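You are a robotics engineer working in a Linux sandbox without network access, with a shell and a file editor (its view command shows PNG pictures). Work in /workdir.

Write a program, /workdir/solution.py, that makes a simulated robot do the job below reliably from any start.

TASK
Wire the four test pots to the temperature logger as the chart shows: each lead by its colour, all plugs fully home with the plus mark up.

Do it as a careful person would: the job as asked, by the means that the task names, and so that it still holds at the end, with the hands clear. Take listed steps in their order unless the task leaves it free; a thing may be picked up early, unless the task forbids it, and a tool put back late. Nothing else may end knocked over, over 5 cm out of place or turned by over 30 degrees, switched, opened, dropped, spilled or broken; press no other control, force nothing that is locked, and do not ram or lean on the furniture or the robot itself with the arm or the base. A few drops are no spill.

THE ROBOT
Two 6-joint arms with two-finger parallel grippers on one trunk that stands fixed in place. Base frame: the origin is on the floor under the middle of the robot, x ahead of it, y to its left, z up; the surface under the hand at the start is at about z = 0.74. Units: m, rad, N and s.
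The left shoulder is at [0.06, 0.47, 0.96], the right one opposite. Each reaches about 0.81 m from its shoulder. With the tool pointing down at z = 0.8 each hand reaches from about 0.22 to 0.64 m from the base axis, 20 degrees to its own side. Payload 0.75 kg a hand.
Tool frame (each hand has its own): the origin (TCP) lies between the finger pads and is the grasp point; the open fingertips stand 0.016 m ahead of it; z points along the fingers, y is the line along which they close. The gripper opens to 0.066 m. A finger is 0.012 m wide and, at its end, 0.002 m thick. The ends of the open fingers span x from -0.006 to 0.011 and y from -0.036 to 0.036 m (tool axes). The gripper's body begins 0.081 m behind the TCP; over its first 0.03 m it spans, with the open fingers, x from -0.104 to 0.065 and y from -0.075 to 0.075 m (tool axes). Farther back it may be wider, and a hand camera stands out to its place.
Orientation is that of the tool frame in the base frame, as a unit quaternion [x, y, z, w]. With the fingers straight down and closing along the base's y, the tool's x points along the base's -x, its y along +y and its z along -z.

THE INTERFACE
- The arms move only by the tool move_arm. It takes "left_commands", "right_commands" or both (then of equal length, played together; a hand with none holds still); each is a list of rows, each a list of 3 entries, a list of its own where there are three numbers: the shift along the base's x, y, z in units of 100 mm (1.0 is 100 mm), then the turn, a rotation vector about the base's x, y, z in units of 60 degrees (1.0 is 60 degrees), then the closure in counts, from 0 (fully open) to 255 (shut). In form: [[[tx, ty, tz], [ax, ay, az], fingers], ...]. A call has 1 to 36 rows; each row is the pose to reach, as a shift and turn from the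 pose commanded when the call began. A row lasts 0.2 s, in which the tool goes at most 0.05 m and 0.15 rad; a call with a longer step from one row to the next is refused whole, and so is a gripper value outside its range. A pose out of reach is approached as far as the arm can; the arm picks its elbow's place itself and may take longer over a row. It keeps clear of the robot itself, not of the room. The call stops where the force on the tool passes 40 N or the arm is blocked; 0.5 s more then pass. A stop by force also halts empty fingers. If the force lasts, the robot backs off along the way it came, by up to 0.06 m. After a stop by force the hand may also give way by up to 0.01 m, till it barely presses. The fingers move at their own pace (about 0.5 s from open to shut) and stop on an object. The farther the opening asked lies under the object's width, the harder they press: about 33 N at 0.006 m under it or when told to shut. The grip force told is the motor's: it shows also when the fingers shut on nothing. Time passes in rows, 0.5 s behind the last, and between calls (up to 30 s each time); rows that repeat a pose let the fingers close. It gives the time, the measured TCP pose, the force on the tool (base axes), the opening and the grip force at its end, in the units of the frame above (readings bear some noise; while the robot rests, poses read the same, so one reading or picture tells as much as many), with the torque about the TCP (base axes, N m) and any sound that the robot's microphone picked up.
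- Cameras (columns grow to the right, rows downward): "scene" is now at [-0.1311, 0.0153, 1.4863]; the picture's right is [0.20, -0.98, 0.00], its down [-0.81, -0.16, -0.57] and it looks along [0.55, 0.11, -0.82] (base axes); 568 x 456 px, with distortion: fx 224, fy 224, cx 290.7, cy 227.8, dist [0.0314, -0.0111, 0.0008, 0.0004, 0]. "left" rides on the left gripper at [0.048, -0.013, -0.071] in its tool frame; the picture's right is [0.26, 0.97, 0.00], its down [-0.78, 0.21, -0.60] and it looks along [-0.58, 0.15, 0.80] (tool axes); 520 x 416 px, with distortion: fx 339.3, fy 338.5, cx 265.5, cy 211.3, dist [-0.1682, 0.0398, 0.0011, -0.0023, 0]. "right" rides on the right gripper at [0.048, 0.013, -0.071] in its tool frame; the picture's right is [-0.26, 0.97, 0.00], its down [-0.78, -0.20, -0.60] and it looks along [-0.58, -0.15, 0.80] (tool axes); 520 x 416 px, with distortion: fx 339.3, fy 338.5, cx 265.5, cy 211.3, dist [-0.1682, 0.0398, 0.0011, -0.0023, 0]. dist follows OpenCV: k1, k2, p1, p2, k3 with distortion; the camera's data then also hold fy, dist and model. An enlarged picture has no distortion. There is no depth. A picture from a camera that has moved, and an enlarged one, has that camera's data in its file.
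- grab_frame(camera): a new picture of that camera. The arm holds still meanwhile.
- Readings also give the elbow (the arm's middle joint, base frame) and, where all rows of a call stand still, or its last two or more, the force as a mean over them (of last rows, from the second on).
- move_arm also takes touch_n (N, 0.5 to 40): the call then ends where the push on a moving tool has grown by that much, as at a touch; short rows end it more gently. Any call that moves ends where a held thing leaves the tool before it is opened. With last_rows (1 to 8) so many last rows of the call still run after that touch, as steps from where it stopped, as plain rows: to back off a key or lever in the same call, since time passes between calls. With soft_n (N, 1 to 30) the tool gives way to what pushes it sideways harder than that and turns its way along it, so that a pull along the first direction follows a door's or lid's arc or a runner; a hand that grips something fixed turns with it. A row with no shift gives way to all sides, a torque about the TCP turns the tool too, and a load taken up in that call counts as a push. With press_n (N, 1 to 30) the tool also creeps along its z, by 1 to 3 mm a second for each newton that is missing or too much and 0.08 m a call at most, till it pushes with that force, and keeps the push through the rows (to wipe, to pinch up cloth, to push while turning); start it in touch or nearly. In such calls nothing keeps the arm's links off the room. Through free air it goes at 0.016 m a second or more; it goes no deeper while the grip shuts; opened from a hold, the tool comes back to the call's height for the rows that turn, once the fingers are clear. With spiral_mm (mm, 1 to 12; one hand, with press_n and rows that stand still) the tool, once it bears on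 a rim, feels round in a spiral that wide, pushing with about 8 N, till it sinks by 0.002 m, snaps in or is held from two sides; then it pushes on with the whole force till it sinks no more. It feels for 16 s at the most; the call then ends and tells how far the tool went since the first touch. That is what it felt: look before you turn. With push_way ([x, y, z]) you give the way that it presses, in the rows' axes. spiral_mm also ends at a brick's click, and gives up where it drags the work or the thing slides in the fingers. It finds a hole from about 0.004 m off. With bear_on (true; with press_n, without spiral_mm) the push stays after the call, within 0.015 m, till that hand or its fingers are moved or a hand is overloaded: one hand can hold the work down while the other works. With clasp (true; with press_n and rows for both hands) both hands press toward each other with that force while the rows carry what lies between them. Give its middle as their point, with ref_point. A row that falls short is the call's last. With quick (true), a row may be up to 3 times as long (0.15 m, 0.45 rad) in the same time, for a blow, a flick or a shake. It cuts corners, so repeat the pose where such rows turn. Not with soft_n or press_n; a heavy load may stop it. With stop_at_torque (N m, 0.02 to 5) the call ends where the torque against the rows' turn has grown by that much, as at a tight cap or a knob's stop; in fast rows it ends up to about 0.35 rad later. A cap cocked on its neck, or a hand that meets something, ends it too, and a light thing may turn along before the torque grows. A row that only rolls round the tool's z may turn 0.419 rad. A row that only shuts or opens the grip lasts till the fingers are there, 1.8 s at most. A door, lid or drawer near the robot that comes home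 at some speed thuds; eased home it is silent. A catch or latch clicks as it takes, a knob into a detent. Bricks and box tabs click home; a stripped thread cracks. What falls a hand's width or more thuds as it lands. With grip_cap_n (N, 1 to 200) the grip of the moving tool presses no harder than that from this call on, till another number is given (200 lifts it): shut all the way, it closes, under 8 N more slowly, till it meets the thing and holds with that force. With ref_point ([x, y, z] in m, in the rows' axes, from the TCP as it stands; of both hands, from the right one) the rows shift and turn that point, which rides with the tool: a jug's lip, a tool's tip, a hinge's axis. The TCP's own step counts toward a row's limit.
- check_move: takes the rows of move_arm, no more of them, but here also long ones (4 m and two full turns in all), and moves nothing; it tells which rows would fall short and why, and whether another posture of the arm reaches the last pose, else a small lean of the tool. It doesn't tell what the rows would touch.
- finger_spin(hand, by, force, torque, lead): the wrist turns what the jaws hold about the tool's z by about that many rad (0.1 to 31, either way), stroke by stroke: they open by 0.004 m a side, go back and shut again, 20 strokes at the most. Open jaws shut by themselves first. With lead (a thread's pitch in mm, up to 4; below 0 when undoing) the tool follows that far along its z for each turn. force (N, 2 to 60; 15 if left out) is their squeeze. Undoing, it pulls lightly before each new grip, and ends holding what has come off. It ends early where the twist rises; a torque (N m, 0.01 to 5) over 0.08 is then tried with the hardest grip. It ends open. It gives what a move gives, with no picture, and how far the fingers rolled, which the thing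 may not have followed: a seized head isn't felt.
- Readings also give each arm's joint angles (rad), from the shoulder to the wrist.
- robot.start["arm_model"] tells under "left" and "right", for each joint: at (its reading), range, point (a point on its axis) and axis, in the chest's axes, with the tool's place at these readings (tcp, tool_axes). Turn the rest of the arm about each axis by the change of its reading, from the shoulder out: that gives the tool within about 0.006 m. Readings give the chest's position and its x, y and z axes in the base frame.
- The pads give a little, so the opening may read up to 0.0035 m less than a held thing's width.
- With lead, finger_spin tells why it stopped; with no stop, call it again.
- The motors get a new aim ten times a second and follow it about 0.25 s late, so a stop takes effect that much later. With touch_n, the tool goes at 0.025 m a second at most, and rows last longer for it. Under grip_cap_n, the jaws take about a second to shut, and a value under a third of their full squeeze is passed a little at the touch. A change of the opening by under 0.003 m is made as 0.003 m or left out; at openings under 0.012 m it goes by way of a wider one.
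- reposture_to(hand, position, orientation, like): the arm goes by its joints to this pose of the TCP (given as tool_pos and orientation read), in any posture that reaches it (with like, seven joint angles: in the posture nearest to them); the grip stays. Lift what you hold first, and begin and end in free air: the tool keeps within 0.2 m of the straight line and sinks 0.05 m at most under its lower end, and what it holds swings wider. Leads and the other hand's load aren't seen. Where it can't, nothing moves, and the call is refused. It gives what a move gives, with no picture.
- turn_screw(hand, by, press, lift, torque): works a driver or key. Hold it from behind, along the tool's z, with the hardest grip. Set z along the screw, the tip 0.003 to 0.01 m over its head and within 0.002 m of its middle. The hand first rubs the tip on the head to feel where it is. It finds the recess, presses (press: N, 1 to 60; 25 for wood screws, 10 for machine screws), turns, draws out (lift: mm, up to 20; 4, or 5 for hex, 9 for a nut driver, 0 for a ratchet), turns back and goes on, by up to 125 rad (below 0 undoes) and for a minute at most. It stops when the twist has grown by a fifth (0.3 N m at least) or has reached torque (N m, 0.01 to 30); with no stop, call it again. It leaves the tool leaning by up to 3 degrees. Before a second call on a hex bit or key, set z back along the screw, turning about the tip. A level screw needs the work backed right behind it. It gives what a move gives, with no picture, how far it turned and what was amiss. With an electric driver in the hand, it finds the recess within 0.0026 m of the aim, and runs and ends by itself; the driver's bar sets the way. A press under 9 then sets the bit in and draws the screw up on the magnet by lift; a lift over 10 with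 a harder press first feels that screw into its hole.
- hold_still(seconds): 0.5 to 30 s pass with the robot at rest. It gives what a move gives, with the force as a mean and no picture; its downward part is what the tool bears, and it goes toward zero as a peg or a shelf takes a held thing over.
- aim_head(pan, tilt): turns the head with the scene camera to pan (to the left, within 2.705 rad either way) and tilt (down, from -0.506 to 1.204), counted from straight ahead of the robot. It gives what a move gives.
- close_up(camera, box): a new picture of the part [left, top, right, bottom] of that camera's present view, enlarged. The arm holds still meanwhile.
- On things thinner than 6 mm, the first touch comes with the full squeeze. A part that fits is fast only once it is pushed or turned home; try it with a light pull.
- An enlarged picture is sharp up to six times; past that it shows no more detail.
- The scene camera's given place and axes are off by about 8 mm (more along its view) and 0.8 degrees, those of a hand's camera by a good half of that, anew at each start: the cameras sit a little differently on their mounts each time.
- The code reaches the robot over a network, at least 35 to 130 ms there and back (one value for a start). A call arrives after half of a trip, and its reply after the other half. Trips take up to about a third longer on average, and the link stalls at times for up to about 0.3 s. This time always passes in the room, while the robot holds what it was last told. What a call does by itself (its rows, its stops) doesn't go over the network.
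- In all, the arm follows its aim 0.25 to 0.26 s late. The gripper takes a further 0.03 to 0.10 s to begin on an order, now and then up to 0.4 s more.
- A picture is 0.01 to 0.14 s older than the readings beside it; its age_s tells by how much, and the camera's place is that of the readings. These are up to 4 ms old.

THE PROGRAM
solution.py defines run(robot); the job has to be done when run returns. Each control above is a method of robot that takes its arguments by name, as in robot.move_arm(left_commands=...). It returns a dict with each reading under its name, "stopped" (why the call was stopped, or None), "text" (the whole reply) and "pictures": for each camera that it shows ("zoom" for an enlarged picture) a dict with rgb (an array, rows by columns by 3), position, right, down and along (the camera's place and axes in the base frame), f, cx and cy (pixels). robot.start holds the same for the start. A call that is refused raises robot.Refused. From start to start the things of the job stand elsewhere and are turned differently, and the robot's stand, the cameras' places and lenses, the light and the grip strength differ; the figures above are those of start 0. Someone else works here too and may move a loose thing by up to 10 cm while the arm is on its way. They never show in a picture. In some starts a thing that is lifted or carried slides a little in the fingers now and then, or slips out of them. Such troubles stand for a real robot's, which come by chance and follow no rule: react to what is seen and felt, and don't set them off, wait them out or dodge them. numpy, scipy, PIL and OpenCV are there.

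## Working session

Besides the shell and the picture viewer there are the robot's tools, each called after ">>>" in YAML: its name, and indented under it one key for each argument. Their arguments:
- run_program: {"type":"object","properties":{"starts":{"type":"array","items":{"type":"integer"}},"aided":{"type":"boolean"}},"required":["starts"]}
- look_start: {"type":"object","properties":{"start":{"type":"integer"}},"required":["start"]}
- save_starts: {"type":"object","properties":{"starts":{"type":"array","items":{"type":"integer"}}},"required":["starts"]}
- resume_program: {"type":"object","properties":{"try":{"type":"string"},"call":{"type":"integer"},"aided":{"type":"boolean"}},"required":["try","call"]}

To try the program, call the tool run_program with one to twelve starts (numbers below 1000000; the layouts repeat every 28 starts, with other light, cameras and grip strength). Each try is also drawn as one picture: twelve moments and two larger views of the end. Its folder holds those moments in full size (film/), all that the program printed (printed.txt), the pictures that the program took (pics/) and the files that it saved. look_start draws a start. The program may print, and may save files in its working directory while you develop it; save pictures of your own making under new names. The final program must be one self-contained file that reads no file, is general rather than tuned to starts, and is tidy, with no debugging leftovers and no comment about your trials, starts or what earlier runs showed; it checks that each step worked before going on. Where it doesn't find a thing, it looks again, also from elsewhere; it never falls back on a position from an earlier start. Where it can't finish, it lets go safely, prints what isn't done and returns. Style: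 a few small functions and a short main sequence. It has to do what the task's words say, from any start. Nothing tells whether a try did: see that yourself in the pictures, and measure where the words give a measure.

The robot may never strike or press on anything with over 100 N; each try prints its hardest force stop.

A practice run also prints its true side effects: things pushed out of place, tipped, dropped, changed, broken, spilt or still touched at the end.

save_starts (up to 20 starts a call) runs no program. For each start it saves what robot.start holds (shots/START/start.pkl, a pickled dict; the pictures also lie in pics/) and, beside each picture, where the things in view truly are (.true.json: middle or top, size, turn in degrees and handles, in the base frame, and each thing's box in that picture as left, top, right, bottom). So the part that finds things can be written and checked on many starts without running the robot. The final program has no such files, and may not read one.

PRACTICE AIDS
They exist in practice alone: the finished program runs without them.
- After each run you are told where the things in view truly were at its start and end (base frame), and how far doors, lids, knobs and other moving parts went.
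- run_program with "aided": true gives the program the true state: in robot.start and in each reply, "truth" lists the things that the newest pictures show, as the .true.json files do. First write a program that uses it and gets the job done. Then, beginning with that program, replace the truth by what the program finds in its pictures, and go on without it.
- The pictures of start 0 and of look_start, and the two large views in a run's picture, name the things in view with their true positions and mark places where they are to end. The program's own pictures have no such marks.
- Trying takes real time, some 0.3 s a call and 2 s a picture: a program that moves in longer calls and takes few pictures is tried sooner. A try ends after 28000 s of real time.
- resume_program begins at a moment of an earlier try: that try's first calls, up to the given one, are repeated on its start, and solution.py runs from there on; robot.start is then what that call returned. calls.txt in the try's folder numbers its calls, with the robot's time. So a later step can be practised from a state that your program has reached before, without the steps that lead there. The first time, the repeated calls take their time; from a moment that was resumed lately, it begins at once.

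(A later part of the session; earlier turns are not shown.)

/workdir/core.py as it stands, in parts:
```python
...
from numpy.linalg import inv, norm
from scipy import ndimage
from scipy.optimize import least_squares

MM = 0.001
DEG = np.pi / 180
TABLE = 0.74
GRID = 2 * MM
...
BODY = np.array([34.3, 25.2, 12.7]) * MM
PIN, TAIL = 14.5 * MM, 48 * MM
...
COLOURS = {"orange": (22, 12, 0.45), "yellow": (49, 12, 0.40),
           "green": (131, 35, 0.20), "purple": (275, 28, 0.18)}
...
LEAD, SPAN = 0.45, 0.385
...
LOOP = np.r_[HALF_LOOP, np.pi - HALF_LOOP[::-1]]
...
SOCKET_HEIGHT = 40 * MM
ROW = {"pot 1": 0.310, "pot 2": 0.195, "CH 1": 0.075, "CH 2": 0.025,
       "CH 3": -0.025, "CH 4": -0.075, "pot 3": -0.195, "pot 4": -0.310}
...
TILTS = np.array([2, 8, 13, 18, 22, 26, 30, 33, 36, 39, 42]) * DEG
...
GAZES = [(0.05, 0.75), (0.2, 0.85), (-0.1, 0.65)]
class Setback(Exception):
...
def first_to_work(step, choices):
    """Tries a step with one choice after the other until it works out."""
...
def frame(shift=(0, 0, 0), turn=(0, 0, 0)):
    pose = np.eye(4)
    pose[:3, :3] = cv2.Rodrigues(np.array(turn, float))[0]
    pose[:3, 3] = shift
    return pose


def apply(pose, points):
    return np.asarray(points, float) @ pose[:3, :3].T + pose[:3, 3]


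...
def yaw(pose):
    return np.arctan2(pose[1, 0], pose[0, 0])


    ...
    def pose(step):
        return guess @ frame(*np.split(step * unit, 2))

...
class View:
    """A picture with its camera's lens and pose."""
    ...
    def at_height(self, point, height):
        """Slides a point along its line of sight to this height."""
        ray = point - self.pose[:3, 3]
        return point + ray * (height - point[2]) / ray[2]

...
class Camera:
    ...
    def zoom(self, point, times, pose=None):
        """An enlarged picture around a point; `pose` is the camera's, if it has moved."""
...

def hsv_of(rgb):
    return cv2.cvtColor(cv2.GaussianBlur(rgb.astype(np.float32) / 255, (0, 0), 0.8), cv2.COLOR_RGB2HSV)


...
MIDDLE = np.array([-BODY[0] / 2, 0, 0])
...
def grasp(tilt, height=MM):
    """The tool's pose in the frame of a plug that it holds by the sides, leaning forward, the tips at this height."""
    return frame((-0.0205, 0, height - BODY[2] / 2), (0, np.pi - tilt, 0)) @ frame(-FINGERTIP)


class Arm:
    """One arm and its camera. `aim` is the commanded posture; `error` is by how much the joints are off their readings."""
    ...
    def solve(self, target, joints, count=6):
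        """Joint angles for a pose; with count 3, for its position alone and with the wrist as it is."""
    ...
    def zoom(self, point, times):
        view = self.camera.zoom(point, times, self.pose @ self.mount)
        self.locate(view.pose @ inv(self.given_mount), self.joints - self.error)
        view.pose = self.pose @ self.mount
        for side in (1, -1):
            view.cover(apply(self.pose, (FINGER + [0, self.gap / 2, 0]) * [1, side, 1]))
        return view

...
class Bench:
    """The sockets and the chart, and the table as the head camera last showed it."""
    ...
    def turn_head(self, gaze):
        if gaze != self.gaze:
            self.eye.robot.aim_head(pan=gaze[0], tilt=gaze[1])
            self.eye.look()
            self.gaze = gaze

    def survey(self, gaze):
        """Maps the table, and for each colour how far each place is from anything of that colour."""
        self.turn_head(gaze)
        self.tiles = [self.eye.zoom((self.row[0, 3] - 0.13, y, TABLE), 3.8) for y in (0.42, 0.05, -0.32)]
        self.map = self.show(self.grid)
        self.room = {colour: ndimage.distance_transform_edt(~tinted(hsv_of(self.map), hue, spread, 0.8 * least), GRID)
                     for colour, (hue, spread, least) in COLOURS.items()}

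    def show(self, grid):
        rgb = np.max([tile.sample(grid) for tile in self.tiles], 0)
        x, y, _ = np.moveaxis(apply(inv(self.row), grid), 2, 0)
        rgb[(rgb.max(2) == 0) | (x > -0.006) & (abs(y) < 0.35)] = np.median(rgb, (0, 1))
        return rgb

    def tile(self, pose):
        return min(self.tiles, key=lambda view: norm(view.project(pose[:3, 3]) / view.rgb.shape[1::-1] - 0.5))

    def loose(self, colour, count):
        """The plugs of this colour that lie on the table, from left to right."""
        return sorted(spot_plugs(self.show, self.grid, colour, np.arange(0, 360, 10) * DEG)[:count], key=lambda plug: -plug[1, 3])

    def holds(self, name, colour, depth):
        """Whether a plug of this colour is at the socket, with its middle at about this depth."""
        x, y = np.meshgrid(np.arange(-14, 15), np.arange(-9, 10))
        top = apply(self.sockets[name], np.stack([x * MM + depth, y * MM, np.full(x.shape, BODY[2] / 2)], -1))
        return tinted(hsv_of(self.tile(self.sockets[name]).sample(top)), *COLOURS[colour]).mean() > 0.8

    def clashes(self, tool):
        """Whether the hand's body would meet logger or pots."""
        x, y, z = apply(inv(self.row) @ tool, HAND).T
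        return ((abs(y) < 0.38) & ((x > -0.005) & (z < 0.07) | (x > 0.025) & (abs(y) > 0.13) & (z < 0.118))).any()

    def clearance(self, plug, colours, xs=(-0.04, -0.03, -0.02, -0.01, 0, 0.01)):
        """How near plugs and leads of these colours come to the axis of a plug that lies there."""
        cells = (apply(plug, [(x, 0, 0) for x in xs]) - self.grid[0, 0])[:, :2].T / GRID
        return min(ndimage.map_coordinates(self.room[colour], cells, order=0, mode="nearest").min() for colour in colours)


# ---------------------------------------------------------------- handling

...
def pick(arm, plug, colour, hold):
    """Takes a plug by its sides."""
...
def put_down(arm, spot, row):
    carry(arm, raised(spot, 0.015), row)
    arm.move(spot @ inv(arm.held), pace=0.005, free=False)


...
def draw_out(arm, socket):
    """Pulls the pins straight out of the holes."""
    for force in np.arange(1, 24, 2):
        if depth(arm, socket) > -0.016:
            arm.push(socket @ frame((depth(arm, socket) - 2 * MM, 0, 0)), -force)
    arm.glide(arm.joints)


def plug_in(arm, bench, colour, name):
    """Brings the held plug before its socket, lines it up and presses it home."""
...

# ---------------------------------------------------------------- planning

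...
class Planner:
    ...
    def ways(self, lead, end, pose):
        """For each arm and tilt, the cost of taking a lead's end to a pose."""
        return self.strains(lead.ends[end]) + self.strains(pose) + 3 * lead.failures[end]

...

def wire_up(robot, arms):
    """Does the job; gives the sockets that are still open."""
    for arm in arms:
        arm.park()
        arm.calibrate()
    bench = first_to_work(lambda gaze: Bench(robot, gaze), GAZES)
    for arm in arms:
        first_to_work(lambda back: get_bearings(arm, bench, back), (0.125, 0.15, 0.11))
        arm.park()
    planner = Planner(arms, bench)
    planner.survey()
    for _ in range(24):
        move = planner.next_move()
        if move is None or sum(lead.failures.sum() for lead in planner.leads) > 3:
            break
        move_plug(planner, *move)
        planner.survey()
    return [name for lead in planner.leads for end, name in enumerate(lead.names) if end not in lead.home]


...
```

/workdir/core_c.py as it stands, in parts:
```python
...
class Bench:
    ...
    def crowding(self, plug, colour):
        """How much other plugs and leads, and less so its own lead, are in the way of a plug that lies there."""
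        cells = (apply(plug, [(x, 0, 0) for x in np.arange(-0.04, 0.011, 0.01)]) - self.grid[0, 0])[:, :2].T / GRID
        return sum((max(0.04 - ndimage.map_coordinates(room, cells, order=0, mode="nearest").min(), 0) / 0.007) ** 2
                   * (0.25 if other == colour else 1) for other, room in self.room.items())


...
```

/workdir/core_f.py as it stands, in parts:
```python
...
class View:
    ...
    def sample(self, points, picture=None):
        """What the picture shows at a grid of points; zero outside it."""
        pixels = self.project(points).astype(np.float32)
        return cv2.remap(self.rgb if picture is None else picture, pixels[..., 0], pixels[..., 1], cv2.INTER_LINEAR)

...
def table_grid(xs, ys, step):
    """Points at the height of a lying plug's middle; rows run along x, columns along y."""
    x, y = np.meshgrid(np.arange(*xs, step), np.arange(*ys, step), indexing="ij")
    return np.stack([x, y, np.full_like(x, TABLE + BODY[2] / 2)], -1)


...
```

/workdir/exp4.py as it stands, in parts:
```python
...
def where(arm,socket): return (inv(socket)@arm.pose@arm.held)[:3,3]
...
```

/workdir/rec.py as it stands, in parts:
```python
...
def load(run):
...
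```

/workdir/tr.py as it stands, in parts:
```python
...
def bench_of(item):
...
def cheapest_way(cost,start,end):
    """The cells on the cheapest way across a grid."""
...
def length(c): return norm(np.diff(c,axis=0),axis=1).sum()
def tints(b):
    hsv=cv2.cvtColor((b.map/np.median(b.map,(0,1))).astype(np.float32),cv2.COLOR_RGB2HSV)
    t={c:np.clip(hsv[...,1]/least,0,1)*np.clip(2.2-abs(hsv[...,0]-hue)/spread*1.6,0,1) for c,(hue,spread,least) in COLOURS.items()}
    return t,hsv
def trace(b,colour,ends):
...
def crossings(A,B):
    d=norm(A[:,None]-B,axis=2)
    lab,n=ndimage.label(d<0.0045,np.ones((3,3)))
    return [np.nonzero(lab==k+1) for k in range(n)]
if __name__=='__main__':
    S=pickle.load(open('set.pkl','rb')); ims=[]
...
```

View /workdir/v/a.png

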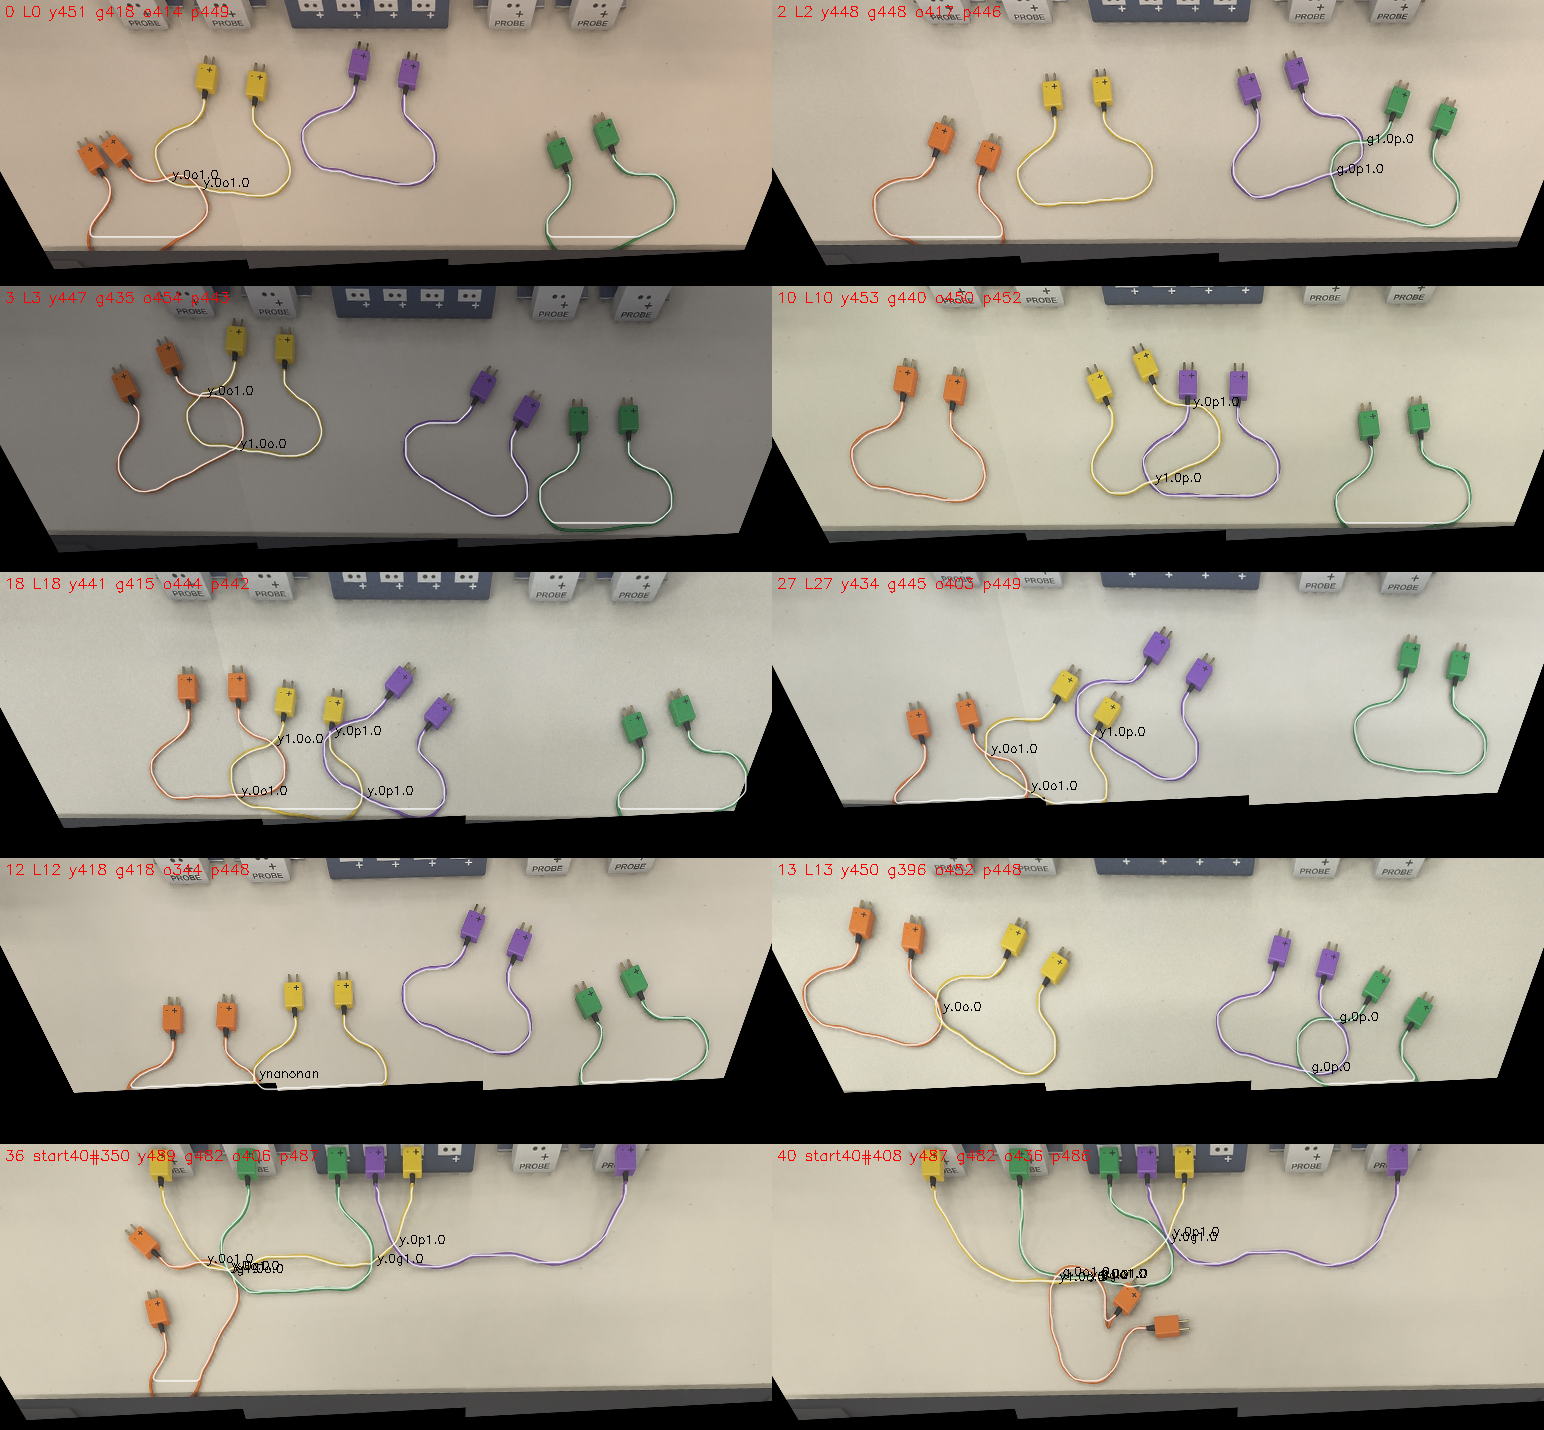

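```bash
cd /workdir; cat > t27.py <<'EOF'
from tr import *
S=pickle.load(open('set.pkl','rb')); ims=[]
for k in range(len(S)):
    if 36<k<44 or 62<k<67 or 69<k<74 or 111<k<116 or k>126: continue
    b,leads=bench_of(S[k]); T={l.colour:trace(b,l.colour,l.ends) for l in leads if l.ok}
    short=[(c,round(length(T[c][0])*1000)) for c in T if length(T[c][0])<0.42 and not np.isnan(T[c][1]).any()]
    if short or len(T)<4: print(k,S[k][0],short,len(T))
    for c1,c2 in itertools.combinations(T,2):
        for i,j in crossings(T[c1][0],T[c2][0]):
            p=T[c1][0][i].mean(0); v=T[c1][1][i].min(),T[c2][1][j].min()
            if abs(v[0]-v[1])<0.6:
                g=table_grid((p[0]-.02,p[0]+.0199),(p[1]-.02,p[1]+.0199),0.25*MM)
                im=np.max([t.sample(g) for t in b.tiles],0)[::-1,::-1,::-1].copy()
                cv2.putText(im,f'{k} {c1[0]}{v[0]:.1f} {c2[0]}{v[1]:.1f}',(2,12),0,0.45,(0,0,0),1); ims.append(im)
print(len(ims)); ims=ims[:63]
ims+=[0*ims[0]]*(-len(ims)%9)
cv2.imwrite('v/a.png',np.vstack([np.hstack(ims[i:i+9]) for i in range(0,len(ims),9)]))
EOF
python3 t27.py
```

```text
93 start35#305 [('orange', 42)] 4
94 start35#324 [('orange', 34)] 4
107 start46#208 [('yellow', 319)] 4
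108 start46#227 [('yellow', 360)] 4
111 start46#284 [('yellow', 338), ('orange', 103)] 4
122 start54#210 [('purple', 162)] 4
123 start54#229 [('purple', 172)] 4
124 start54#243 [('purple', 172)] 4
125 start54#257 [('purple', 172)] 4
126 start54#289 [('purple', 175)] 4
9
```

View /workdir/v/a.png

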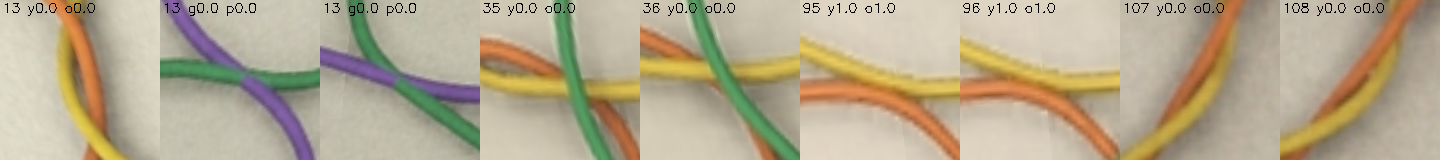

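```bash
cd /workdir; python3 tr.py v/a.png 91 92 93 94 107 111 121 122 55 57
```

```text
0.5009770393371582
```

View /workdir/v/a.png

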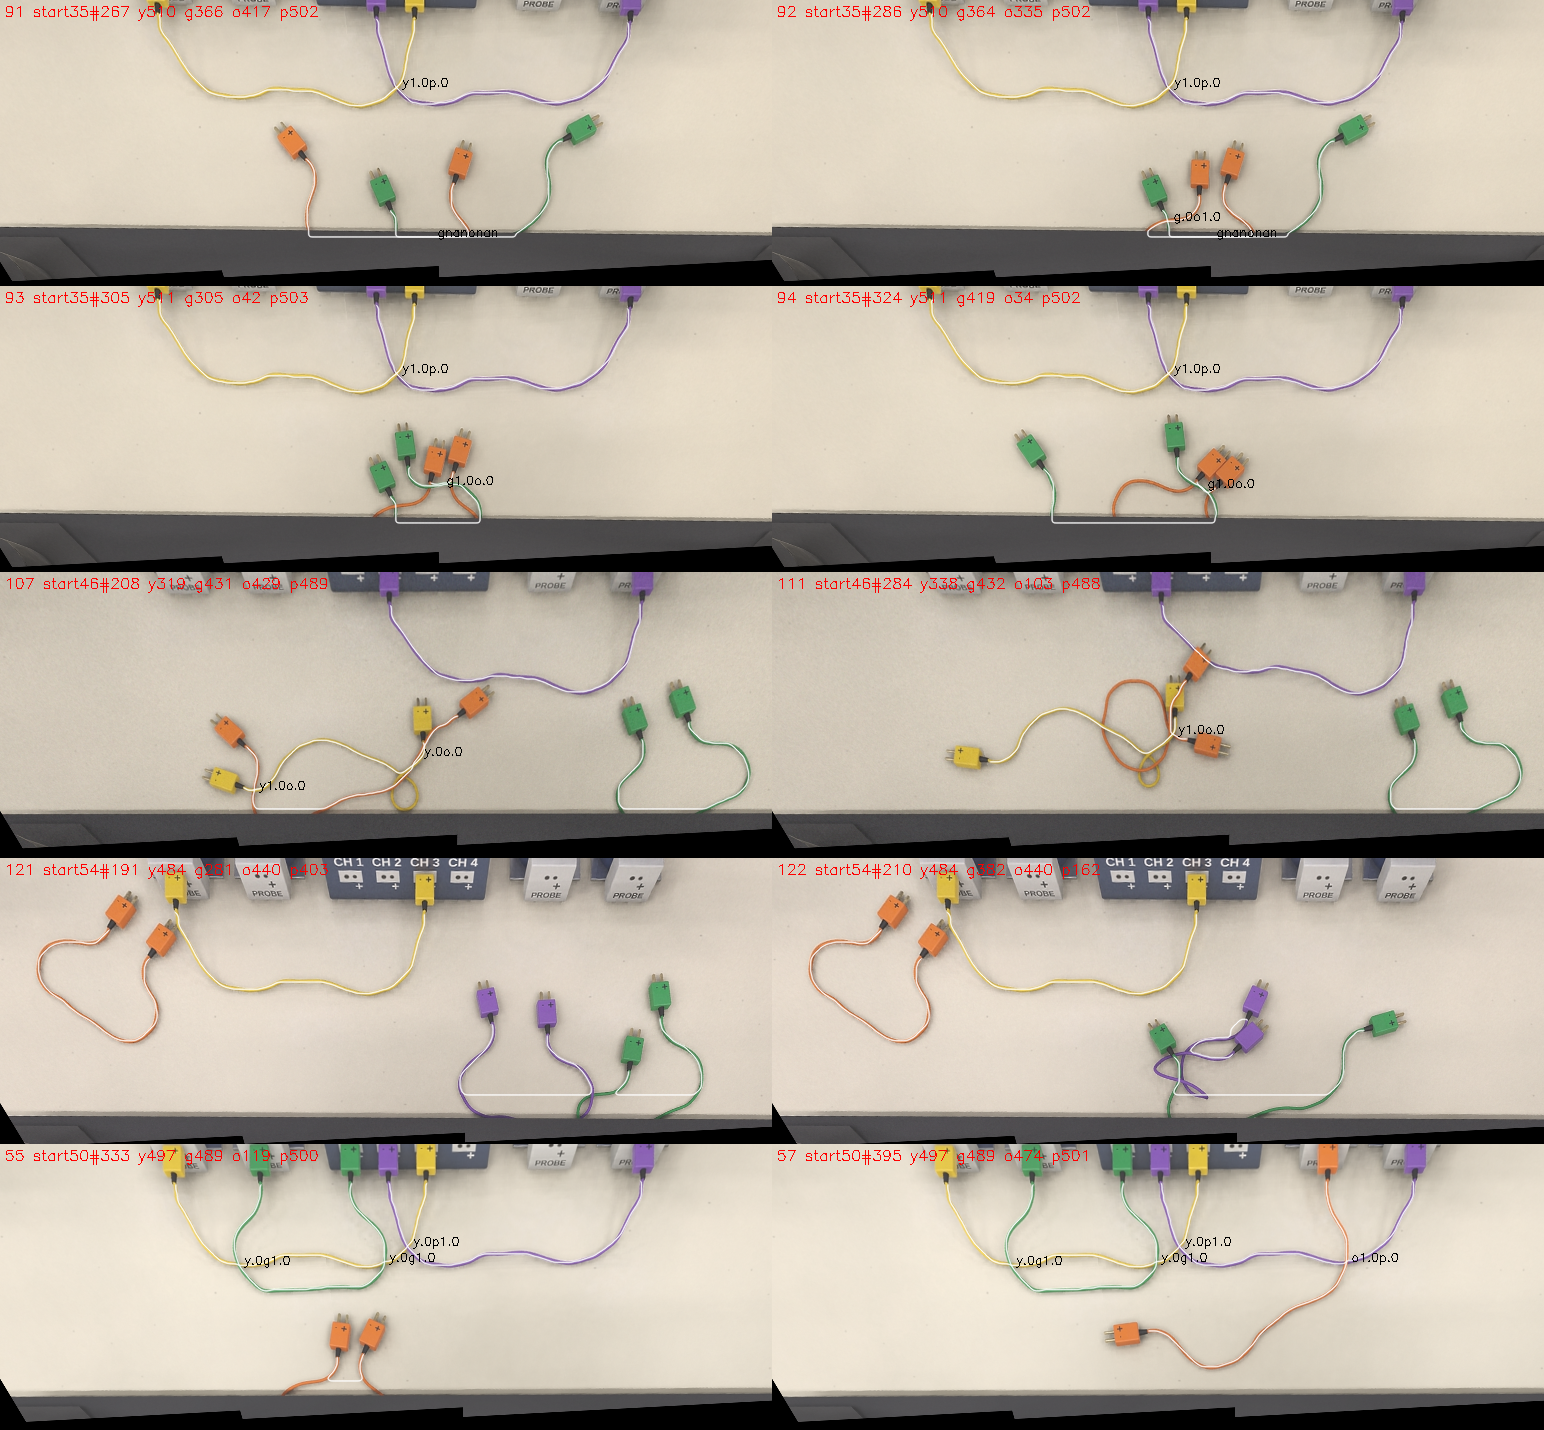

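```bash
cd /workdir; python3 - <<'EOF'
s=open('core.py').read()
s=s.replace("from scipy import ndimage\nfrom scipy.optimize import least_squares\n","from scipy import ndimage, sparse\nfrom scipy.optimize import least_squares\nfrom scipy.sparse.csgraph import dijkstra\n")
a=s.index("    def survey(self, gaze):"); b=s.index("    def show(self, grid):")
s=s[:a]+'''    def survey(self, gaze):
        """Maps the table: how strongly each place shows each colour, how bare it is, and where the robot hides it."""
        self.turn_head(gaze)
        self.tiles = [self.eye.zoom((self.row[0, 3] - 0.13, y, TABLE), 3.8) for y in (0.42, 0.05, -0.32)]
        self.read_map()

    def read_map(self):
        rgb = np.max([tile.sample(self.grid) for tile in self.tiles], 0) / np.median(self.show(self.grid), (0, 1))
        hue, saturation, value = cv2.split(cv2.cvtColor(rgb.astype(np.float32), cv2.COLOR_RGB2HSV))
        self.tints = {colour: np.clip(saturation / least, 0, 1) * np.clip(2.2 - 1.6 * abs(hue - own) / spread, 0, 1)
                      for colour, (own, spread, least) in COLOURS.items()}
        self.bare = 1 - np.max([*self.tints.values(), np.clip(3 - 4 * value, 0, 1)], 0)
        shade = cv2.morphologyEx((value < 0.6).astype(np.uint8), cv2.MORPH_OPEN, np.ones((3, 41)))
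        self.hidden = ndimage.binary_dilation(shade, iterations=2) & (self.grid[..., 0] < 0.35)

'''+s[b:]
a=s.index("    def clearance(self, plug"); b=s.index("# ---------------------------------------------------------------- handling")
s=s[:a]+'''    def cell(self, point):
        """The cell of the map in which a point shows."""
        place = self.tile(frame(point)).at_height(point, self.grid[0, 0, 2])
        return np.clip(np.round((place - self.grid[0, 0])[:2] / GRID), 1, np.array(self.bare.shape) - 2).astype(int)

    def trace(self, colour, plugs):
        """The cells of the map along a lead, from the one plug's front to the other's."""
        toll = np.where(self.hidden, 2, 41 - 40 * self.tints[colour] + 400 * self.bare ** 2)
        toll[:, [0, -1]] = 1e4
        fronts, middles, tails = ([self.cell(apply(plug, (x, 0, 0))) for plug in plugs] for x in (0, MIDDLE[0], -TAIL))
        for middle in middles:
            cv2.circle(toll, middle[::-1].tolist(), int(0.024 / GRID), 1e3, -1)
        first, last = (np.linspace(front, tail, int(TAIL / GRID)).round().astype(int) for front, tail in zip(fronts, tails))
        return np.vstack([first, cheapest_way(toll, *tails), last[::-1]])


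'''+s[b:]
s=s.replace('''def hsv_of(rgb):''','''def cheapest_way(toll, start, end):
    """The cells on the cheapest way across a grid."""
    tolls, steps = toll.ravel(), toll.shape[1] * np.array([0, 1, 1, 1]) + [1, 0, -1, 1]
    edges = [(tolls[step:] + tolls[:-step]) * length for step, length in zip(steps, np.sqrt([1, 1, 2, 2]))]
    first, last = np.ravel_multi_index(np.transpose([start, end]), toll.shape)
    onward, way = dijkstra(sparse.diags(edges, steps, format="csr"), False, last, True)[1], [first]
    while way[-1] != last:
        way.append(onward[way[-1]])
    return np.transpose(np.unravel_index(way, toll.shape))


def hsv_of(rgb):''')
a=s.index("# ---------------------------------------------------------------- planning"); b=s.index("def wire_up(")
s=s[:a]+'''# ---------------------------------------------------------------- leads

class Lead:
    """A lead's sockets and plugs from left to right; `home` and `loose` tell which ends are done and which can be taken."""

    def __init__(self, bench, colour):
        self.colour = colour
        self.names = sorted(bench.chart[colour], key=ROW.get, reverse=True)
        self.goals = [bench.sockets[name] for name in self.names]
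        self.home, self.failures = set(), np.zeros((2, 2, len(TILTS)))

    def find(self, bench):
        """Looks up both plugs on the bench and follows the lead between them; tells whether they are there."""
        self.home = {end for end in self.home if bench.holds(self.names[end], self.colour, -0.017)}
        self.stuck = [end for end in (0, 1) if end not in self.home
                      and any(bench.holds(self.names[end], self.colour, depth) for depth in (-0.019, -0.025, -0.031))]
        lying = [end for end in (0, 1) if end not in self.home and end not in self.stuck]
        plugs = dict(zip(lying, bench.loose(self.colour, len(lying))))
        self.ends = [plugs.get(end, goal @ frame((-0.006 * (end in self.stuck), 0, 0))) for end, goal in enumerate(self.goals)]
        self.loose = self.stuck + lying if len(plugs) == len(lying) else []
        self.cells = bench.trace(self.colour, self.ends)
        if len(plugs) == 2 and cv2.contourArea(self.cells.astype(np.float32), True) > 0:
            self.ends, self.cells = self.ends[::-1], self.cells[::-1]
        return len(plugs) == len(lying)

    def line(self, count):
        """So many cells along the lead between its plugs."""
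        return self.cells[np.linspace(TAIL / GRID, len(self.cells) - 1 - TAIL / GRID, count).astype(int)]

    def meets(self, other, where):
        """The places along this lead and the other, from 0 to 1, at which they meet within a part of the map."""
        meeting = (norm(self.cells[:, None] - other.cells, axis=2) < 2.5) & where[tuple(self.cells.T)][:, None]
        return np.argwhere(meeting) / [len(self.cells), len(other.cells)]


def courses(plugs):
    """For pairs of plugs, as (x, y, heading), the lead between them, bent as little as may be from its loop at rest."""
    share = (np.arange(len(LOOP)) + 0.5) / len(LOOP)
    give = np.minimum.outer(share, share) - np.outer(share, share)
    tails = along(plugs, [-TAIL])[:, :, 0]
    headings = rest = LOOP + plugs[..., 2] @ [1 - share, share]
    for _ in range(10):
        steps = -LEAD / len(LOOP) * np.stack([np.cos(headings), np.sin(headings)], -1)
        slopes = steps[..., ::-1] * [-1, 1]
        miss = tails[:, 1] - tails[:, 0] - steps.sum(1) + (slopes * (headings - rest)[..., None]).sum(1)
        pull = np.linalg.solve(slopes.swapaxes(1, 2) @ give @ slopes + 1e-6 * np.eye(2), miss[..., None])
        headings = (headings + rest + (give @ slopes @ pull)[..., 0]) / 2
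    return tails[:, :1] + np.cumsum(np.repeat(steps / 2, 2, 1), 1)


def along(plugs, xs):
    """Points on the axes of plugs that are given as (x, y, heading)."""
    return plugs[..., None, :2] + np.stack([np.cos(plugs[..., 2:]) * xs, np.sin(plugs[..., 2:]) * xs], -1)


class Shapes:
    """All the ways in which a lead may lie between two of the given places, and how these bear on each other.

    number[left, right]: the shape between two places, or -1.  touch[shape, shape]: whether they overlap.
    room[shape, place]: how far the shape keeps from a plug there.
    side[shape, place]: whether the shape has a strand to the left (1) and to the right (2) of the place.
    """

    def __init__(self, places, allowed, seen):
        pairs = np.argwhere(allowed)
        self.number = np.full(allowed.shape, -1)
        self.number[allowed] = np.arange(len(pairs))
        lines, bodies = courses(places[pairs]), along(places[pairs], [0.002, -0.012, -0.026, -0.04]).reshape(len(pairs), 8, 2)
        for pair, line in seen.items():
            lines[self.number[pair]] = line
        points = (np.hstack([lines, bodies]) @ [1, 1j]).astype(np.complex64)
        widths = np.r_[np.zeros(lines.shape[1]), 2 * [0.004, 0.011, 0.011, 0.002]].astype(np.float32)
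        grips = (along(places, [-0.028, -0.014, 0]) @ [1, 1j]).astype(np.complex64)
        self.room = np.transpose([np.min([(abs(points - point) - widths).min(1) for point in grip], 0) for grip in grips])
        self.touch, self.side = np.zeros((len(pairs),) * 2, bool), np.zeros(self.room.shape, np.uint8)
        middles = grips[:, 1]
        for x in np.arange(0.15, 0.6, 0.015):
            strip = abs(points.real - x) < 0.0075
            left, right = np.where(strip, points.imag, -9).max(1), np.where(strip, points.imag, 9).min(1)
            self.touch |= (left[:, None] > right) & (right[:, None] < left)
            strands = np.c_[left, right, np.where(middles.real[pairs] < x, middles.imag[pairs], np.nan)]
            strands[left < right, :2] = np.nan
            here = abs(middles.real - x) < 0.00751
            aside = strands[..., None] - middles.imag[here]
            self.side[:, here] = (aside > 0).any(1) + 2 * (aside < 0).any(1)


def across(side, other_side):
    """Whether a strand of a lead runs between places on these sides of it."""
    return (side != other_side) & (side | other_side == 3)


# ---------------------------------------------------------------- planning

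class Search:
    """A beam search over the places of all plugs and over which lead lies under which.

    The places are the sockets (0 to 7), where the plugs are now (8 to 15), and the spots on the table.
    """

    def __init__(self, leads, poses, strains, seen, lifters):
        places = np.array([(*pose[:2, 3], yaw(pose)) for pose in poses])
        self.start = np.array([[2 * index + end + 8 * (end in lead.loose) for end in (0, 1)] for index, lead in enumerate(leads)])
        self.lifters, self.apart = lifters, norm(places[:, None, :2] - places[:, :2], axis=2)
        self.loose = np.arange(len(places)) >= 8
        allowed = (self.apart > 0.055) & (self.apart < SPAN) & (places[:, None, 1] > places[:, 1] + 0.025)
        allowed[1:16:2] = allowed[:, 0:16:2] = False
        allowed[tuple(self.start.T)] = allowed[range(0, 8, 2), range(1, 8, 2)] = True
        self.shapes = Shapes(places, allowed, {tuple(self.start[index]): line for index, line in seen.items()})
        self.crowding = (np.maximum(0.04 - self.shapes.room, 0) / 0.018) ** 2 * self.loose
        strain = (strains[:, None] + strains).min((2, 3))
        self.effort = np.where((strain < 25) & (self.apart > 0) & self.loose[:, None], 1 + strain / 8 + self.apart / 2, np.inf)
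        self.effort[:, 8:16] = np.inf
        self.stretch = np.where(allowed, (np.maximum(self.apart - 0.2, 0) / 0.25) ** 2 * (self.loose[:, None] | self.loose), np.inf)
        self.ahead = np.array([self.costs_ahead(index) for index in range(len(leads))])

    def costs_ahead(self, index):
        """For each pair of places, what it would cost to wire a lead from there if it were alone."""
        costs = np.full(self.apart.shape, np.inf)
        costs[2 * index, 2 * index + 1] = 0
        for _ in range(7):
            onward = costs + self.stretch
            costs = np.minimum(costs, np.minimum((self.effort[..., None] + onward).min(1), (onward[:, None] + self.effort).min(2)))
        if np.isinf(costs[tuple(self.start[index])]):
            costs[:], costs[tuple(self.start[index])] = np.inf, 0
        return costs

    def move(self, at, under, lead, end, to):
        """For many states at once: the cost of taking a lead's end to a place, and the states that follow."""
        shapes, side = self.shapes, self.shapes.side
        was, before = at[:, lead, end], shapes.number[at[..., 0], at[..., 1]]
        at, under = at.copy(), under.copy()
        at[:, lead, end] = to
        pair = tuple(at[:, lead].T)
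        shape, cost = shapes.number[pair], self.effort[was, to] + self.stretch[pair]
        for other in (other for other in range(4) if other != lead):
            theirs, plugs = before[:, other], at[:, other].T
            below, above, touch = under[:, lead, other], under[:, other, lead], shapes.touch[shape, theirs]
            passes = across(side[theirs, was], side[theirs, to])
            sweeps = (across(side[before[:, lead], plugs], side[shape, plugs]) & self.loose[plugs]).any(0)
            unhooks = below & above & self.lifters[was, other] & ((side[theirs, was] == 3) != (side[theirs, to] == 3))
            hooks = below & (passes | sweeps) & ~unhooks
            linked = hooks | below & above & ~unhooks
            at_stake = 0.3 + self.loose[plugs].any(0) + self.loose[at[:, lead, 1 - end]]
            cost += (self.crowding[theirs, was] + self.crowding[theirs, to] + 0.5 * self.crowding[shape, plugs].sum(0) + 0.3 * sweeps
                     + at_stake * (4 * hooks + 3 * (linked & ~touch) + below * (0.1 + 2 * self.apart[was, to])))
            under[:, lead, other], under[:, other, lead] = below & (touch | linked | unhooks), linked | touch & ~below
        return cost, at, under

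    def outlook(self, at, under):
        """A guess at the cost that is still to come."""
        ahead = self.ahead[range(4), at[..., 0], at[..., 1]]
        return ahead.sum(1) + (under * (ahead[:, :, None] > 0) * (1.0 + (ahead[:, None] == 0))).sum((1, 2))

    def best_plan(self, under, misgivings, width=1000):
        """The cheapest series of moves, as rows of (lead, end, place); `misgivings` weigh on the first of them."""
        at, under, cost, plans = self.start[None], under[None], np.zeros(1), np.zeros((1, 0, 3), int)
        best, least = [], np.inf
        while len(at) and plans.shape[1] < 26:
            options = []
            for lead, end in itertools.product(range(4), (0, 1)):
                onward = np.swapaxes(self.ahead[lead] + self.stretch, 1, end)[at[:, lead, 1 - end]]
                detour = self.effort[at[:, lead, end]] + onward - self.ahead[lead, at[:, lead, 0], at[:, lead, 1], None]
                states, to = np.nonzero(detour < 3.5)
                more, *after = self.move(at[states], under[states], lead, end, to)
                options.append((cost[states] + more + misgivings[lead, end] * (plans.shape[1] == 0), *after, states, np.c_[0 * to + lead, 0 * to + end, to]))
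            cost, at, under, states, moves = map(np.concatenate, zip(*options))
            guess = cost + self.outlook(at, under)
            order = np.argsort(guess)[:100 * width]
            kinds = self.kinds[at[order]].reshape(-1, 8) @ 32 ** np.arange(8) + under[order].reshape(-1, 16) @ 2 ** np.arange(40, 56)
            keep = order[np.sort(np.unique(kinds, return_index=True)[1])[:width]]
            keep = keep[guess[keep] < least]
            done = guess[keep] == cost[keep]
            cost, at, under, plans = cost[keep], at[keep], under[keep], np.hstack([plans[states[keep]], moves[keep, None]])
            if done.any():
                best, least = plans[done][0], cost[done][0]
        self.least = least
        return best


class Planner:
    """Chooses the moves, so that no lead is hooked round another or laid onto a loose plug."""

    def __init__(self, arms, bench):
        self.arms, self.bench = arms, bench
        self.leads = [Lead(bench, colour) for colour in bench.chart]
        widths = np.array([ROW[lead.names[0]] - ROW[lead.names[1]] for lead in self.leads])
        self.under = widths[:, None] < widths - 0.05
        spots = [frame((x, y + 0.02 * (line % 2), TABLE + BODY[2] / 2)) for y in np.arange(-0.44, 0.56, 0.04)
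                 for line, x in enumerate(np.arange(0.31, bench.row[0, 3] - 0.08, 0.045))]
        self.spots = [(spot, strains) for spot in spots for strains in [self.strains(spot)] if strains.min() < 8]

    def survey(self):
        for gaze in GAZES:
            self.bench.survey(gaze)
            if all([lead.find(self.bench) for lead in self.leads]):
                break

    def strains(self, plug):
        """For each arm and tilt, how awkward it is to hold a plug at this pose."""
        at_socket = plug[2, 3] > TABLE + SOCKET_HEIGHT / 2
        tools = [plug @ grasp(tilt) for tilt in TILTS]
        barred = [self.bench.clashes(tool) or at_socket and not 20 < tilt / DEG < 37 for tool, tilt in zip(tools, TILTS)]
        strains = [[arm.strain(arm.shift @ tool) for tool in tools] for arm in self.arms]
        return np.where(barred, np.inf, strains + ((TILTS / DEG - 26) / 12) ** 2)

    def layers(self):
        """Notes which lead lies under which, and gives the ends that free two linked leads by being lifted back."""
        bench, lifters = self.bench, []
        for (a, lead), (b, other) in itertools.permutations(enumerate(self.leads), 2):
            lower = lead.meets(other, (bench.tints[other.colour] > 0.7) & ~bench.hidden)
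            upper = other.meets(lead, (bench.tints[lead.colour] > 0.7) & ~bench.hidden)[:, ::-1]
            self.under[a, b] = len(lower) or self.under[a, b] and len(lead.meets(other, bench.hidden))
            inner = [abs(places - 0.5).sum(1) for places in (lower, upper)]
            if inner[1].max(initial=0) > inner[0].max(initial=0):
                lifters.append((8 + 2 * a + (upper[inner[1].argmax(), 0] > 0.5), b))
        return lifters

    def next_move(self):
        """The first move of the best plan: a lead, its end, a spot or None for the socket, and the cost by arm and tilt."""
        failures = np.array([lead.failures for lead in self.leads])
        poses = [pose for lead in self.leads for pose in lead.goals] + [pose for lead in self.leads for pose in lead.ends]
        strains = np.array([self.strains(pose) for pose in poses] + [strains for _, strains in self.spots])
        strains[8:16] += 3 * failures.reshape(8, 2, -1)
        poses += [spot for spot, _ in self.spots]
        seen = {index: self.bench.grid[tuple(lead.line(2 * len(LOOP)).T)][:, :2] for index, lead in enumerate(self.leads)
                if len(lead.cells) * GRID > 0.2 or self.bench.hidden[tuple(lead.cells.T)].any()}
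        lifters = np.zeros((len(poses), 4), bool)
        for lifter in self.layers():
            lifters[lifter] = True
        search = self.search = Search(self.leads, poses, strains, seen, lifters)
        search.kinds = np.r_[np.zeros(8, int), np.ones(8, int), [2 + 2 * int((pose[1, 3] + 0.45) / 0.08) + (pose[0, 3] > 0.33) for pose in poses[16:]]]
        plan = self.plan = search.best_plan(self.under, 1.5 * failures.sum((2, 3)))
        self.poses = poses
        if len(plan):
            index, end, to = plan[0]
            was = search.start[index, end]
            self.expected = search.move(search.start[None], self.under[None], index, end, np.array([to]))[2][0]
            room = np.delete(search.shapes.room[search.shapes.number[tuple(search.start.T)], was], index).min()
            return self.leads[index], end, poses[to] if to > 7 else None, strains[was] + strains[to], room < 0.024


# ---------------------------------------------------------------- the job

def move_plug(planner, lead, end, spot, ways, hemmed_in):
    """Takes one end of a lead to a spot on the table or, without one, into its socket."""
    bench, plug = planner.bench, lead.ends[end]
    side, tilt = np.unravel_index(ways.argmin(), ways.shape)
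    arm = planner.arms[side]
    try:
        pick(arm, arm.shift @ plug, lead.colour, grasp(TILTS[tilt], 4.5 * MM if hemmed_in else MM))
        if end in lead.stuck:
            draw_out(arm, arm.pose @ arm.held)
        if spot is None:
            plug_in(arm, bench, lead.colour, lead.names[end])
            lead.home.add(end)
        else:
            put_down(arm, arm.shift @ spot, arm.shift @ bench.row)
        lead.failures[end], planner.under = 0, planner.expected
    except Setback as setback:
        print(f"trying again: {setback}")
        lead.failures[end, side, tilt] += 1
        if arm.held is not None and arm.gap > 0.02:
            with contextlib.suppress(Setback):
                put_down(arm, arm.shift @ plug, arm.shift @ bench.row)
    first_to_work(let_go, 3 * [arm])


'''+s[s.index("def wire_up("):]
open('core.py','w').write(s)
EOF
cat > t28.py <<'EOF'
# first plan for saved surveys
import pickle,sys,time,core
from core import *
CHART={"yellow": ("pot 1", "CH 3"), "green": ("pot 2", "CH 1"), "orange": ("pot 3", "CH 4"), "purple": ("pot 4", "CH 2")}
R=type('R',(),{})(); R.start=pickle.load(open(f'shots/0/start.pkl','rb'))
arms=[Arm(R,s) for s in ('left','right')]
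def planner_of(item):
    tag,row,tiles=item
    b=Bench.__new__(Bench); b.row=row; b.chart=CHART; b.tiles=[]
    for t in tiles:
        v=View.__new__(View); v.__dict__.update(t); b.tiles.append(v)
    b.sockets={n:row@frame((0,y,0)) for n,y in ROW.items()}
    b.grid=table_grid((0.18,row[0,3]+0.06),(-0.6,0.7),GRID); b.read_map()
    p=Planner(arms,b)
    for l in p.leads: l.home={0,1}; l.ok=l.find(b)
    return p
def unders(p,u): return ','.join(f'{p.leads[a].colour[0]}<{p.leads[b].colour[0]}' for a,b in np.argwhere(u))
def plan_text(p):
    s=p.search; at,u=s.start[None],p.under[None]; o=[]
    for l,e,to in p.plan:
        c,at,u=s.move(at,u,l,e,np.array([to])); q=p.poses[to]
        o.append(f"{p.leads[l].colour[0]}{'LR'[e]}>"+('*' if to<8 else f'{q[0,3]*100:.0f},{q[1,3]*100:.0f}')+(f'({c[0]:.1f})' if c[0]>2.5 else ''))
    return ' '.join(o)
if __name__=='__main__':
    S=pickle.load(open('set.pkl','rb'))
    for k in map(int,sys.argv[1:]):
        t0=time.time(); p=planner_of(S[k]); t1=time.time(); p.next_move()
        lif=[f"{p.leads[(i-8)//2].colour[0]}{'LR'[i%2]}" for i,b in np.argwhere(p.search.lifters) if p.under[(i-8)//2,b]]
        print(S[k][0],f'[{unders(p,p.under)}]',*lif,f'n{len(p.plan)} c{p.search.least:.1f}',plan_text(p),f'{t1-t0:.0f}+{time.time()-t1:.0f}s',flush=True)
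EOF
OMP_NUM_THREADS=1 python3 t28.py 22 0 3
```

```text
L22 [] n13 c19.7 pL>31,-4 yR>* yL>* gL>36,2 gR>44,-2 gL>* gR>* pL>* pR>* oR>36,2 oL>31,8 oR>* oL>* 2+2s
L0 [y<o] n13 c18.5 pR>40,-0 pL>* pR>* oR>31,8 oL>44,14 oR>* oL>* gL>31,4 gR>31,-4 yR>* yL>* gL>* gR>* 2+2s
L3 [y<o,o<y] oL n0 cinf  2+5s
```

```bash
cd /workdir; cat > t29.py <<'EOF'
from t28 import *
S=pickle.load(open('set.pkl','rb'))
p=planner_of(S[3]); p.next_move(); s=p.search
for l in p.leads: print(l.colour,[(e[:2,3].round(3).tolist(),round(yaw(e)/DEG)) for e in l.ends],l.loose,cv2.contourArea(l.cells.astype(np.float32), True))
print(len(p.spots),len(s.shapes.touch),s.ahead[range(4),s.start[:,0],s.start[:,1]], s.effort[8:16].min(1))
EOF
OMP_NUM_THREADS=1 python3 t29.py
```

```text
yellow [([0.489, 0.202], 0), ([0.501, 0.27], 0)] [0, 1] -5028.5
green [([0.389, -0.28], 0), ([0.387, -0.21], 0)] [0, 1] -5022.5
orange [([0.478, 0.37], 20), ([0.438, 0.43], 20)] [0, 1] -5171.5
purple [([0.399, -0.147], -30), ([0.433, -0.085], -30)] [0, 1] -5039.5
100 3216 [2.6643087  4.66237343 5.38223456 3.19443578] [1.02300556 1.02646045 1.00914743 1.00814129 1.0295007  1.04916935
 1.00673698 1.00981703]
```

```bash
cd /workdir; sed -i 's/cv2.contourArea(self.cells.astype(np.float32), True) > 0/cv2.contourArea(self.cells.astype(np.float32), True) < 0/' core.py; (OMP_NUM_THREADS=1 python3 t28.py $(seq 0 13) > o1.txt 2>&1 & OMP_NUM_THREADS=1 python3 t28.py $(seq 14 27) > o2.txt 2>&1; wait); cat o1.txt o2.txt
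```

```text
L0 [y<o] n13 c18.8 pL>* yL>* pR>* yR>* oR>31,28 gL>36,6 gR>36,-2 gL>* oL>36,34 gR>* oR>36,-2 oL>* oR>* 2+2s
L1 [] n14 c19.2 yR>* yL>* pR>40,-12 gL>36,2 gR>44,-2 gL>* gR>* pL>36,-2 pL>* pR>* oR>36,-2 oL>31,4 oR>* oL>* 2+2s
L2 [g<p,p<g] gL n14 c20.8 pL>36,-6 gL>36,-14 yR>* yL>* pR>* pL>* gL>36,2 gR>36,-6 gL>* gR>* oR>36,-2 oL>31,4 oR>* oL>* 2+2s
L3 [y<o,o<y] oR n17 c23.5 gL>36,-22 oR>40,24 pL>* pR>* yR>* yL>44,18 oL>36,30 oR>31,24 yL>* gL>36,2 gR>36,-6 gL>* gR>* oR>36,-6 oL>36,2 oR>* oL>* 2+3s
L4 [y<p,p<y] yR n14 c20.8 yR>36,-6(2.5) pL>* gL>31,-16 pR>* yR>* yL>* oR>36,-2 oL>36,6 oR>* oL>* gL>36,2 gR>31,-4 gL>* gR>* 2+2s
L5 [p<y] n14 c19.2 oR>31,20 oL>31,28 yL>* yR>* pL>* pR>* gL>31,-0 gR>36,-6 gL>* gR>* oR>36,-6 oL>36,2 oR>* oL>* 2+2s
L6 [o<y] n13 c19.4 pL>40,-0 pL>* pR>* yR>* oR>36,-6 oL>31,-0 oR>* yL>* oL>* gL>31,-0 gR>31,-8 gL>* gR>* 2+2s
L7 [y<p,p<y] pL n9 c15.8 pL>36,2 yR>* yL>*(3.2) pL>* gL>31,4 gR>44,-2 gL>* gR>* pR>* 2+2s
L8 [y<p] n14 c19.8 gR>31,-24 gL>31,-16 pR>* pL>* yR>* oR>31,-0 yL>* oL>36,6 oR>* oL>* gL>36,2 gR>31,-4 gL>* gR>* 2+3s
L9 [y<o,o<y] yL n16 c22.2 pL>* yL>36,34 gL>31,-20 pR>* oR>36,6 oL>44,10 oR>* oL>36,2 oL>* gR>36,-26 gL>36,2 gR>31,-4 yL>* yR>* gL>* gR>* 2+3s
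L10 [y<p,p<y] pL n16 c24.8 yL>44,22 pL>40,12 yR>* oL>36,38 pL>* gL>31,-16 pR>* oR>31,-0 yL>* oL>36,6 oR>* oL>* gL>36,2 gR>31,-4 gL>* gR>* 2+3s
L11 [o<y,p<y] n16 c20.9 yL>40,8 oR>31,20 oL>31,28 yL>* pL>36,-2 yR>* pL>* gL>31,4 gR>44,-2 gL>* gR>* pR>* oR>36,-6 oL>36,2 oR>* oL>* 2+3s
L12 [y<o,o<y] oR n14 c21.3 oR>31,16(2.6) yR>* yL>* pL>* gL>31,-16 pR>* oR>31,-0 oL>36,6 oR>* oL>* gL>36,2 gR>31,-4 gL>* gR>* 2+3s
L13 [y<o,g<p,o<y,p<g] gL oR n16 c24.5 oR>36,30 gL>36,-14(2.6) pL>36,-6 yL>* pR>* pL>* gL>36,2 gR>36,-6 yR>* gL>* gR>* oL>40,36 oR>36,-2 oL>31,4 oR>* oL>* 2+2s
L14 [p<y] n15 c19.3 gL>36,-30 yL>* pR>* pL>* yR>* oR>36,22 oL>36,30 oR>36,-2 oL>36,6 oR>* oL>* gL>36,2 gR>31,-4 gL>* gR>* 2+3s
L15 [p<y] n16 c21.1 oR>31,24 oL>31,32 yL>* yR>* pL>* gR>36,-30 gL>31,-20 pR>* gL>36,2 gR>36,-6 gL>* gR>* oR>36,-6 oL>36,2 oR>* oL>* 2+3s
L16 [] n15 c21.5 pL>40,-0 pL>* pR>* yR>* yL>* oR>36,6 oL>36,14 oR>* oL>36,2 gR>31,-36 oL>* gL>36,2 gR>31,-4 gL>* gR>* 2+2s
L17 [y<p,p<y] yR n15 c22.2 gL>31,-0 yR>40,12 pL>* pR>36,6 pR>* oR>36,34 gR>36,-6 yR>* yL>* gL>* gR>* oR>36,6 oL>31,12 oR>* oL>* 2+2s
L18 [y<o,y<p,o<y] yL n13 c19.8 pR>* pL>* yL>36,30 oR>31,-0 oL>36,6 oR>* oL>* yL>* gL>36,2 yR>* gR>31,-4 gL>* gR>* 2+2s
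L19 [p<y] n15 c21.0 oR>31,28 yL>* yR>44,10 pR>* gR>36,-38 pL>* gL>31,-0 gR>36,-6 yR>* gL>* gR>* oR>36,2 oL>31,8 oR>* oL>* 2+2s
L20 [p<g] n14 c19.1 gL>36,-30 pL>40,-0 pL>* pR>* yR>* oR>31,-0 yL>* oL>36,6 oR>* oL>* gL>36,2 gR>31,-4 gL>* gR>* 2+2s
L21 [] n14 c19.9 yR>* oR>31,24 yL>* pL>* gL>31,4 gR>31,-4 pR>* gL>* gR>* oL>36,30 oR>36,-6 oL>36,2 oR>* oL>* 2+2s
L22 [] n13 c20.3 yR>* yL>* pL>* gL>31,4 oL>40,40 gR>44,-2 gL>* gR>* pR>* oR>36,2 oL>31,8 oR>* oL>* 2+2s
L23 [y<p] n16 c20.4 gL>31,-16 gR>31,-24 pR>* pL>* yR>* oR>31,24 yL>* oL>36,30 oR>31,-0 oL>36,6 oR>* oL>* gL>36,2 gR>31,-4 gL>* gR>* 2+2s
L24 [y<p] n0 cinf  2+2s
L25 [y<p,p<y] yR n14 c23.1 pR>31,-12 yR>36,-6 pL>* pR>* yR>* oR>31,-4 oL>40,4 oR>* oL>* yL>* gL>36,-2 gR>31,-8 gL>* gR>* 2+3s
L26 [g<p,p<g] pR n16 c22.9 yR>* oR>36,22 pR>*(2.7) yL>* gL>31,-28 pL>40,-4 pL>* oL>36,30 oR>36,-2 oL>36,6 oR>* oL>* gL>36,2 gR>31,-4 gL>* gR>* 2+2s
L27 [y<o,p<y] n14 c23.4 oR>31,36 yL>* yR>40,20 pL>* gL>31,-4 pR>* gR>36,-10 yR>* gL>* gR>* oR>36,2 oL>31,8 oR>* oL>* 2+3s
```

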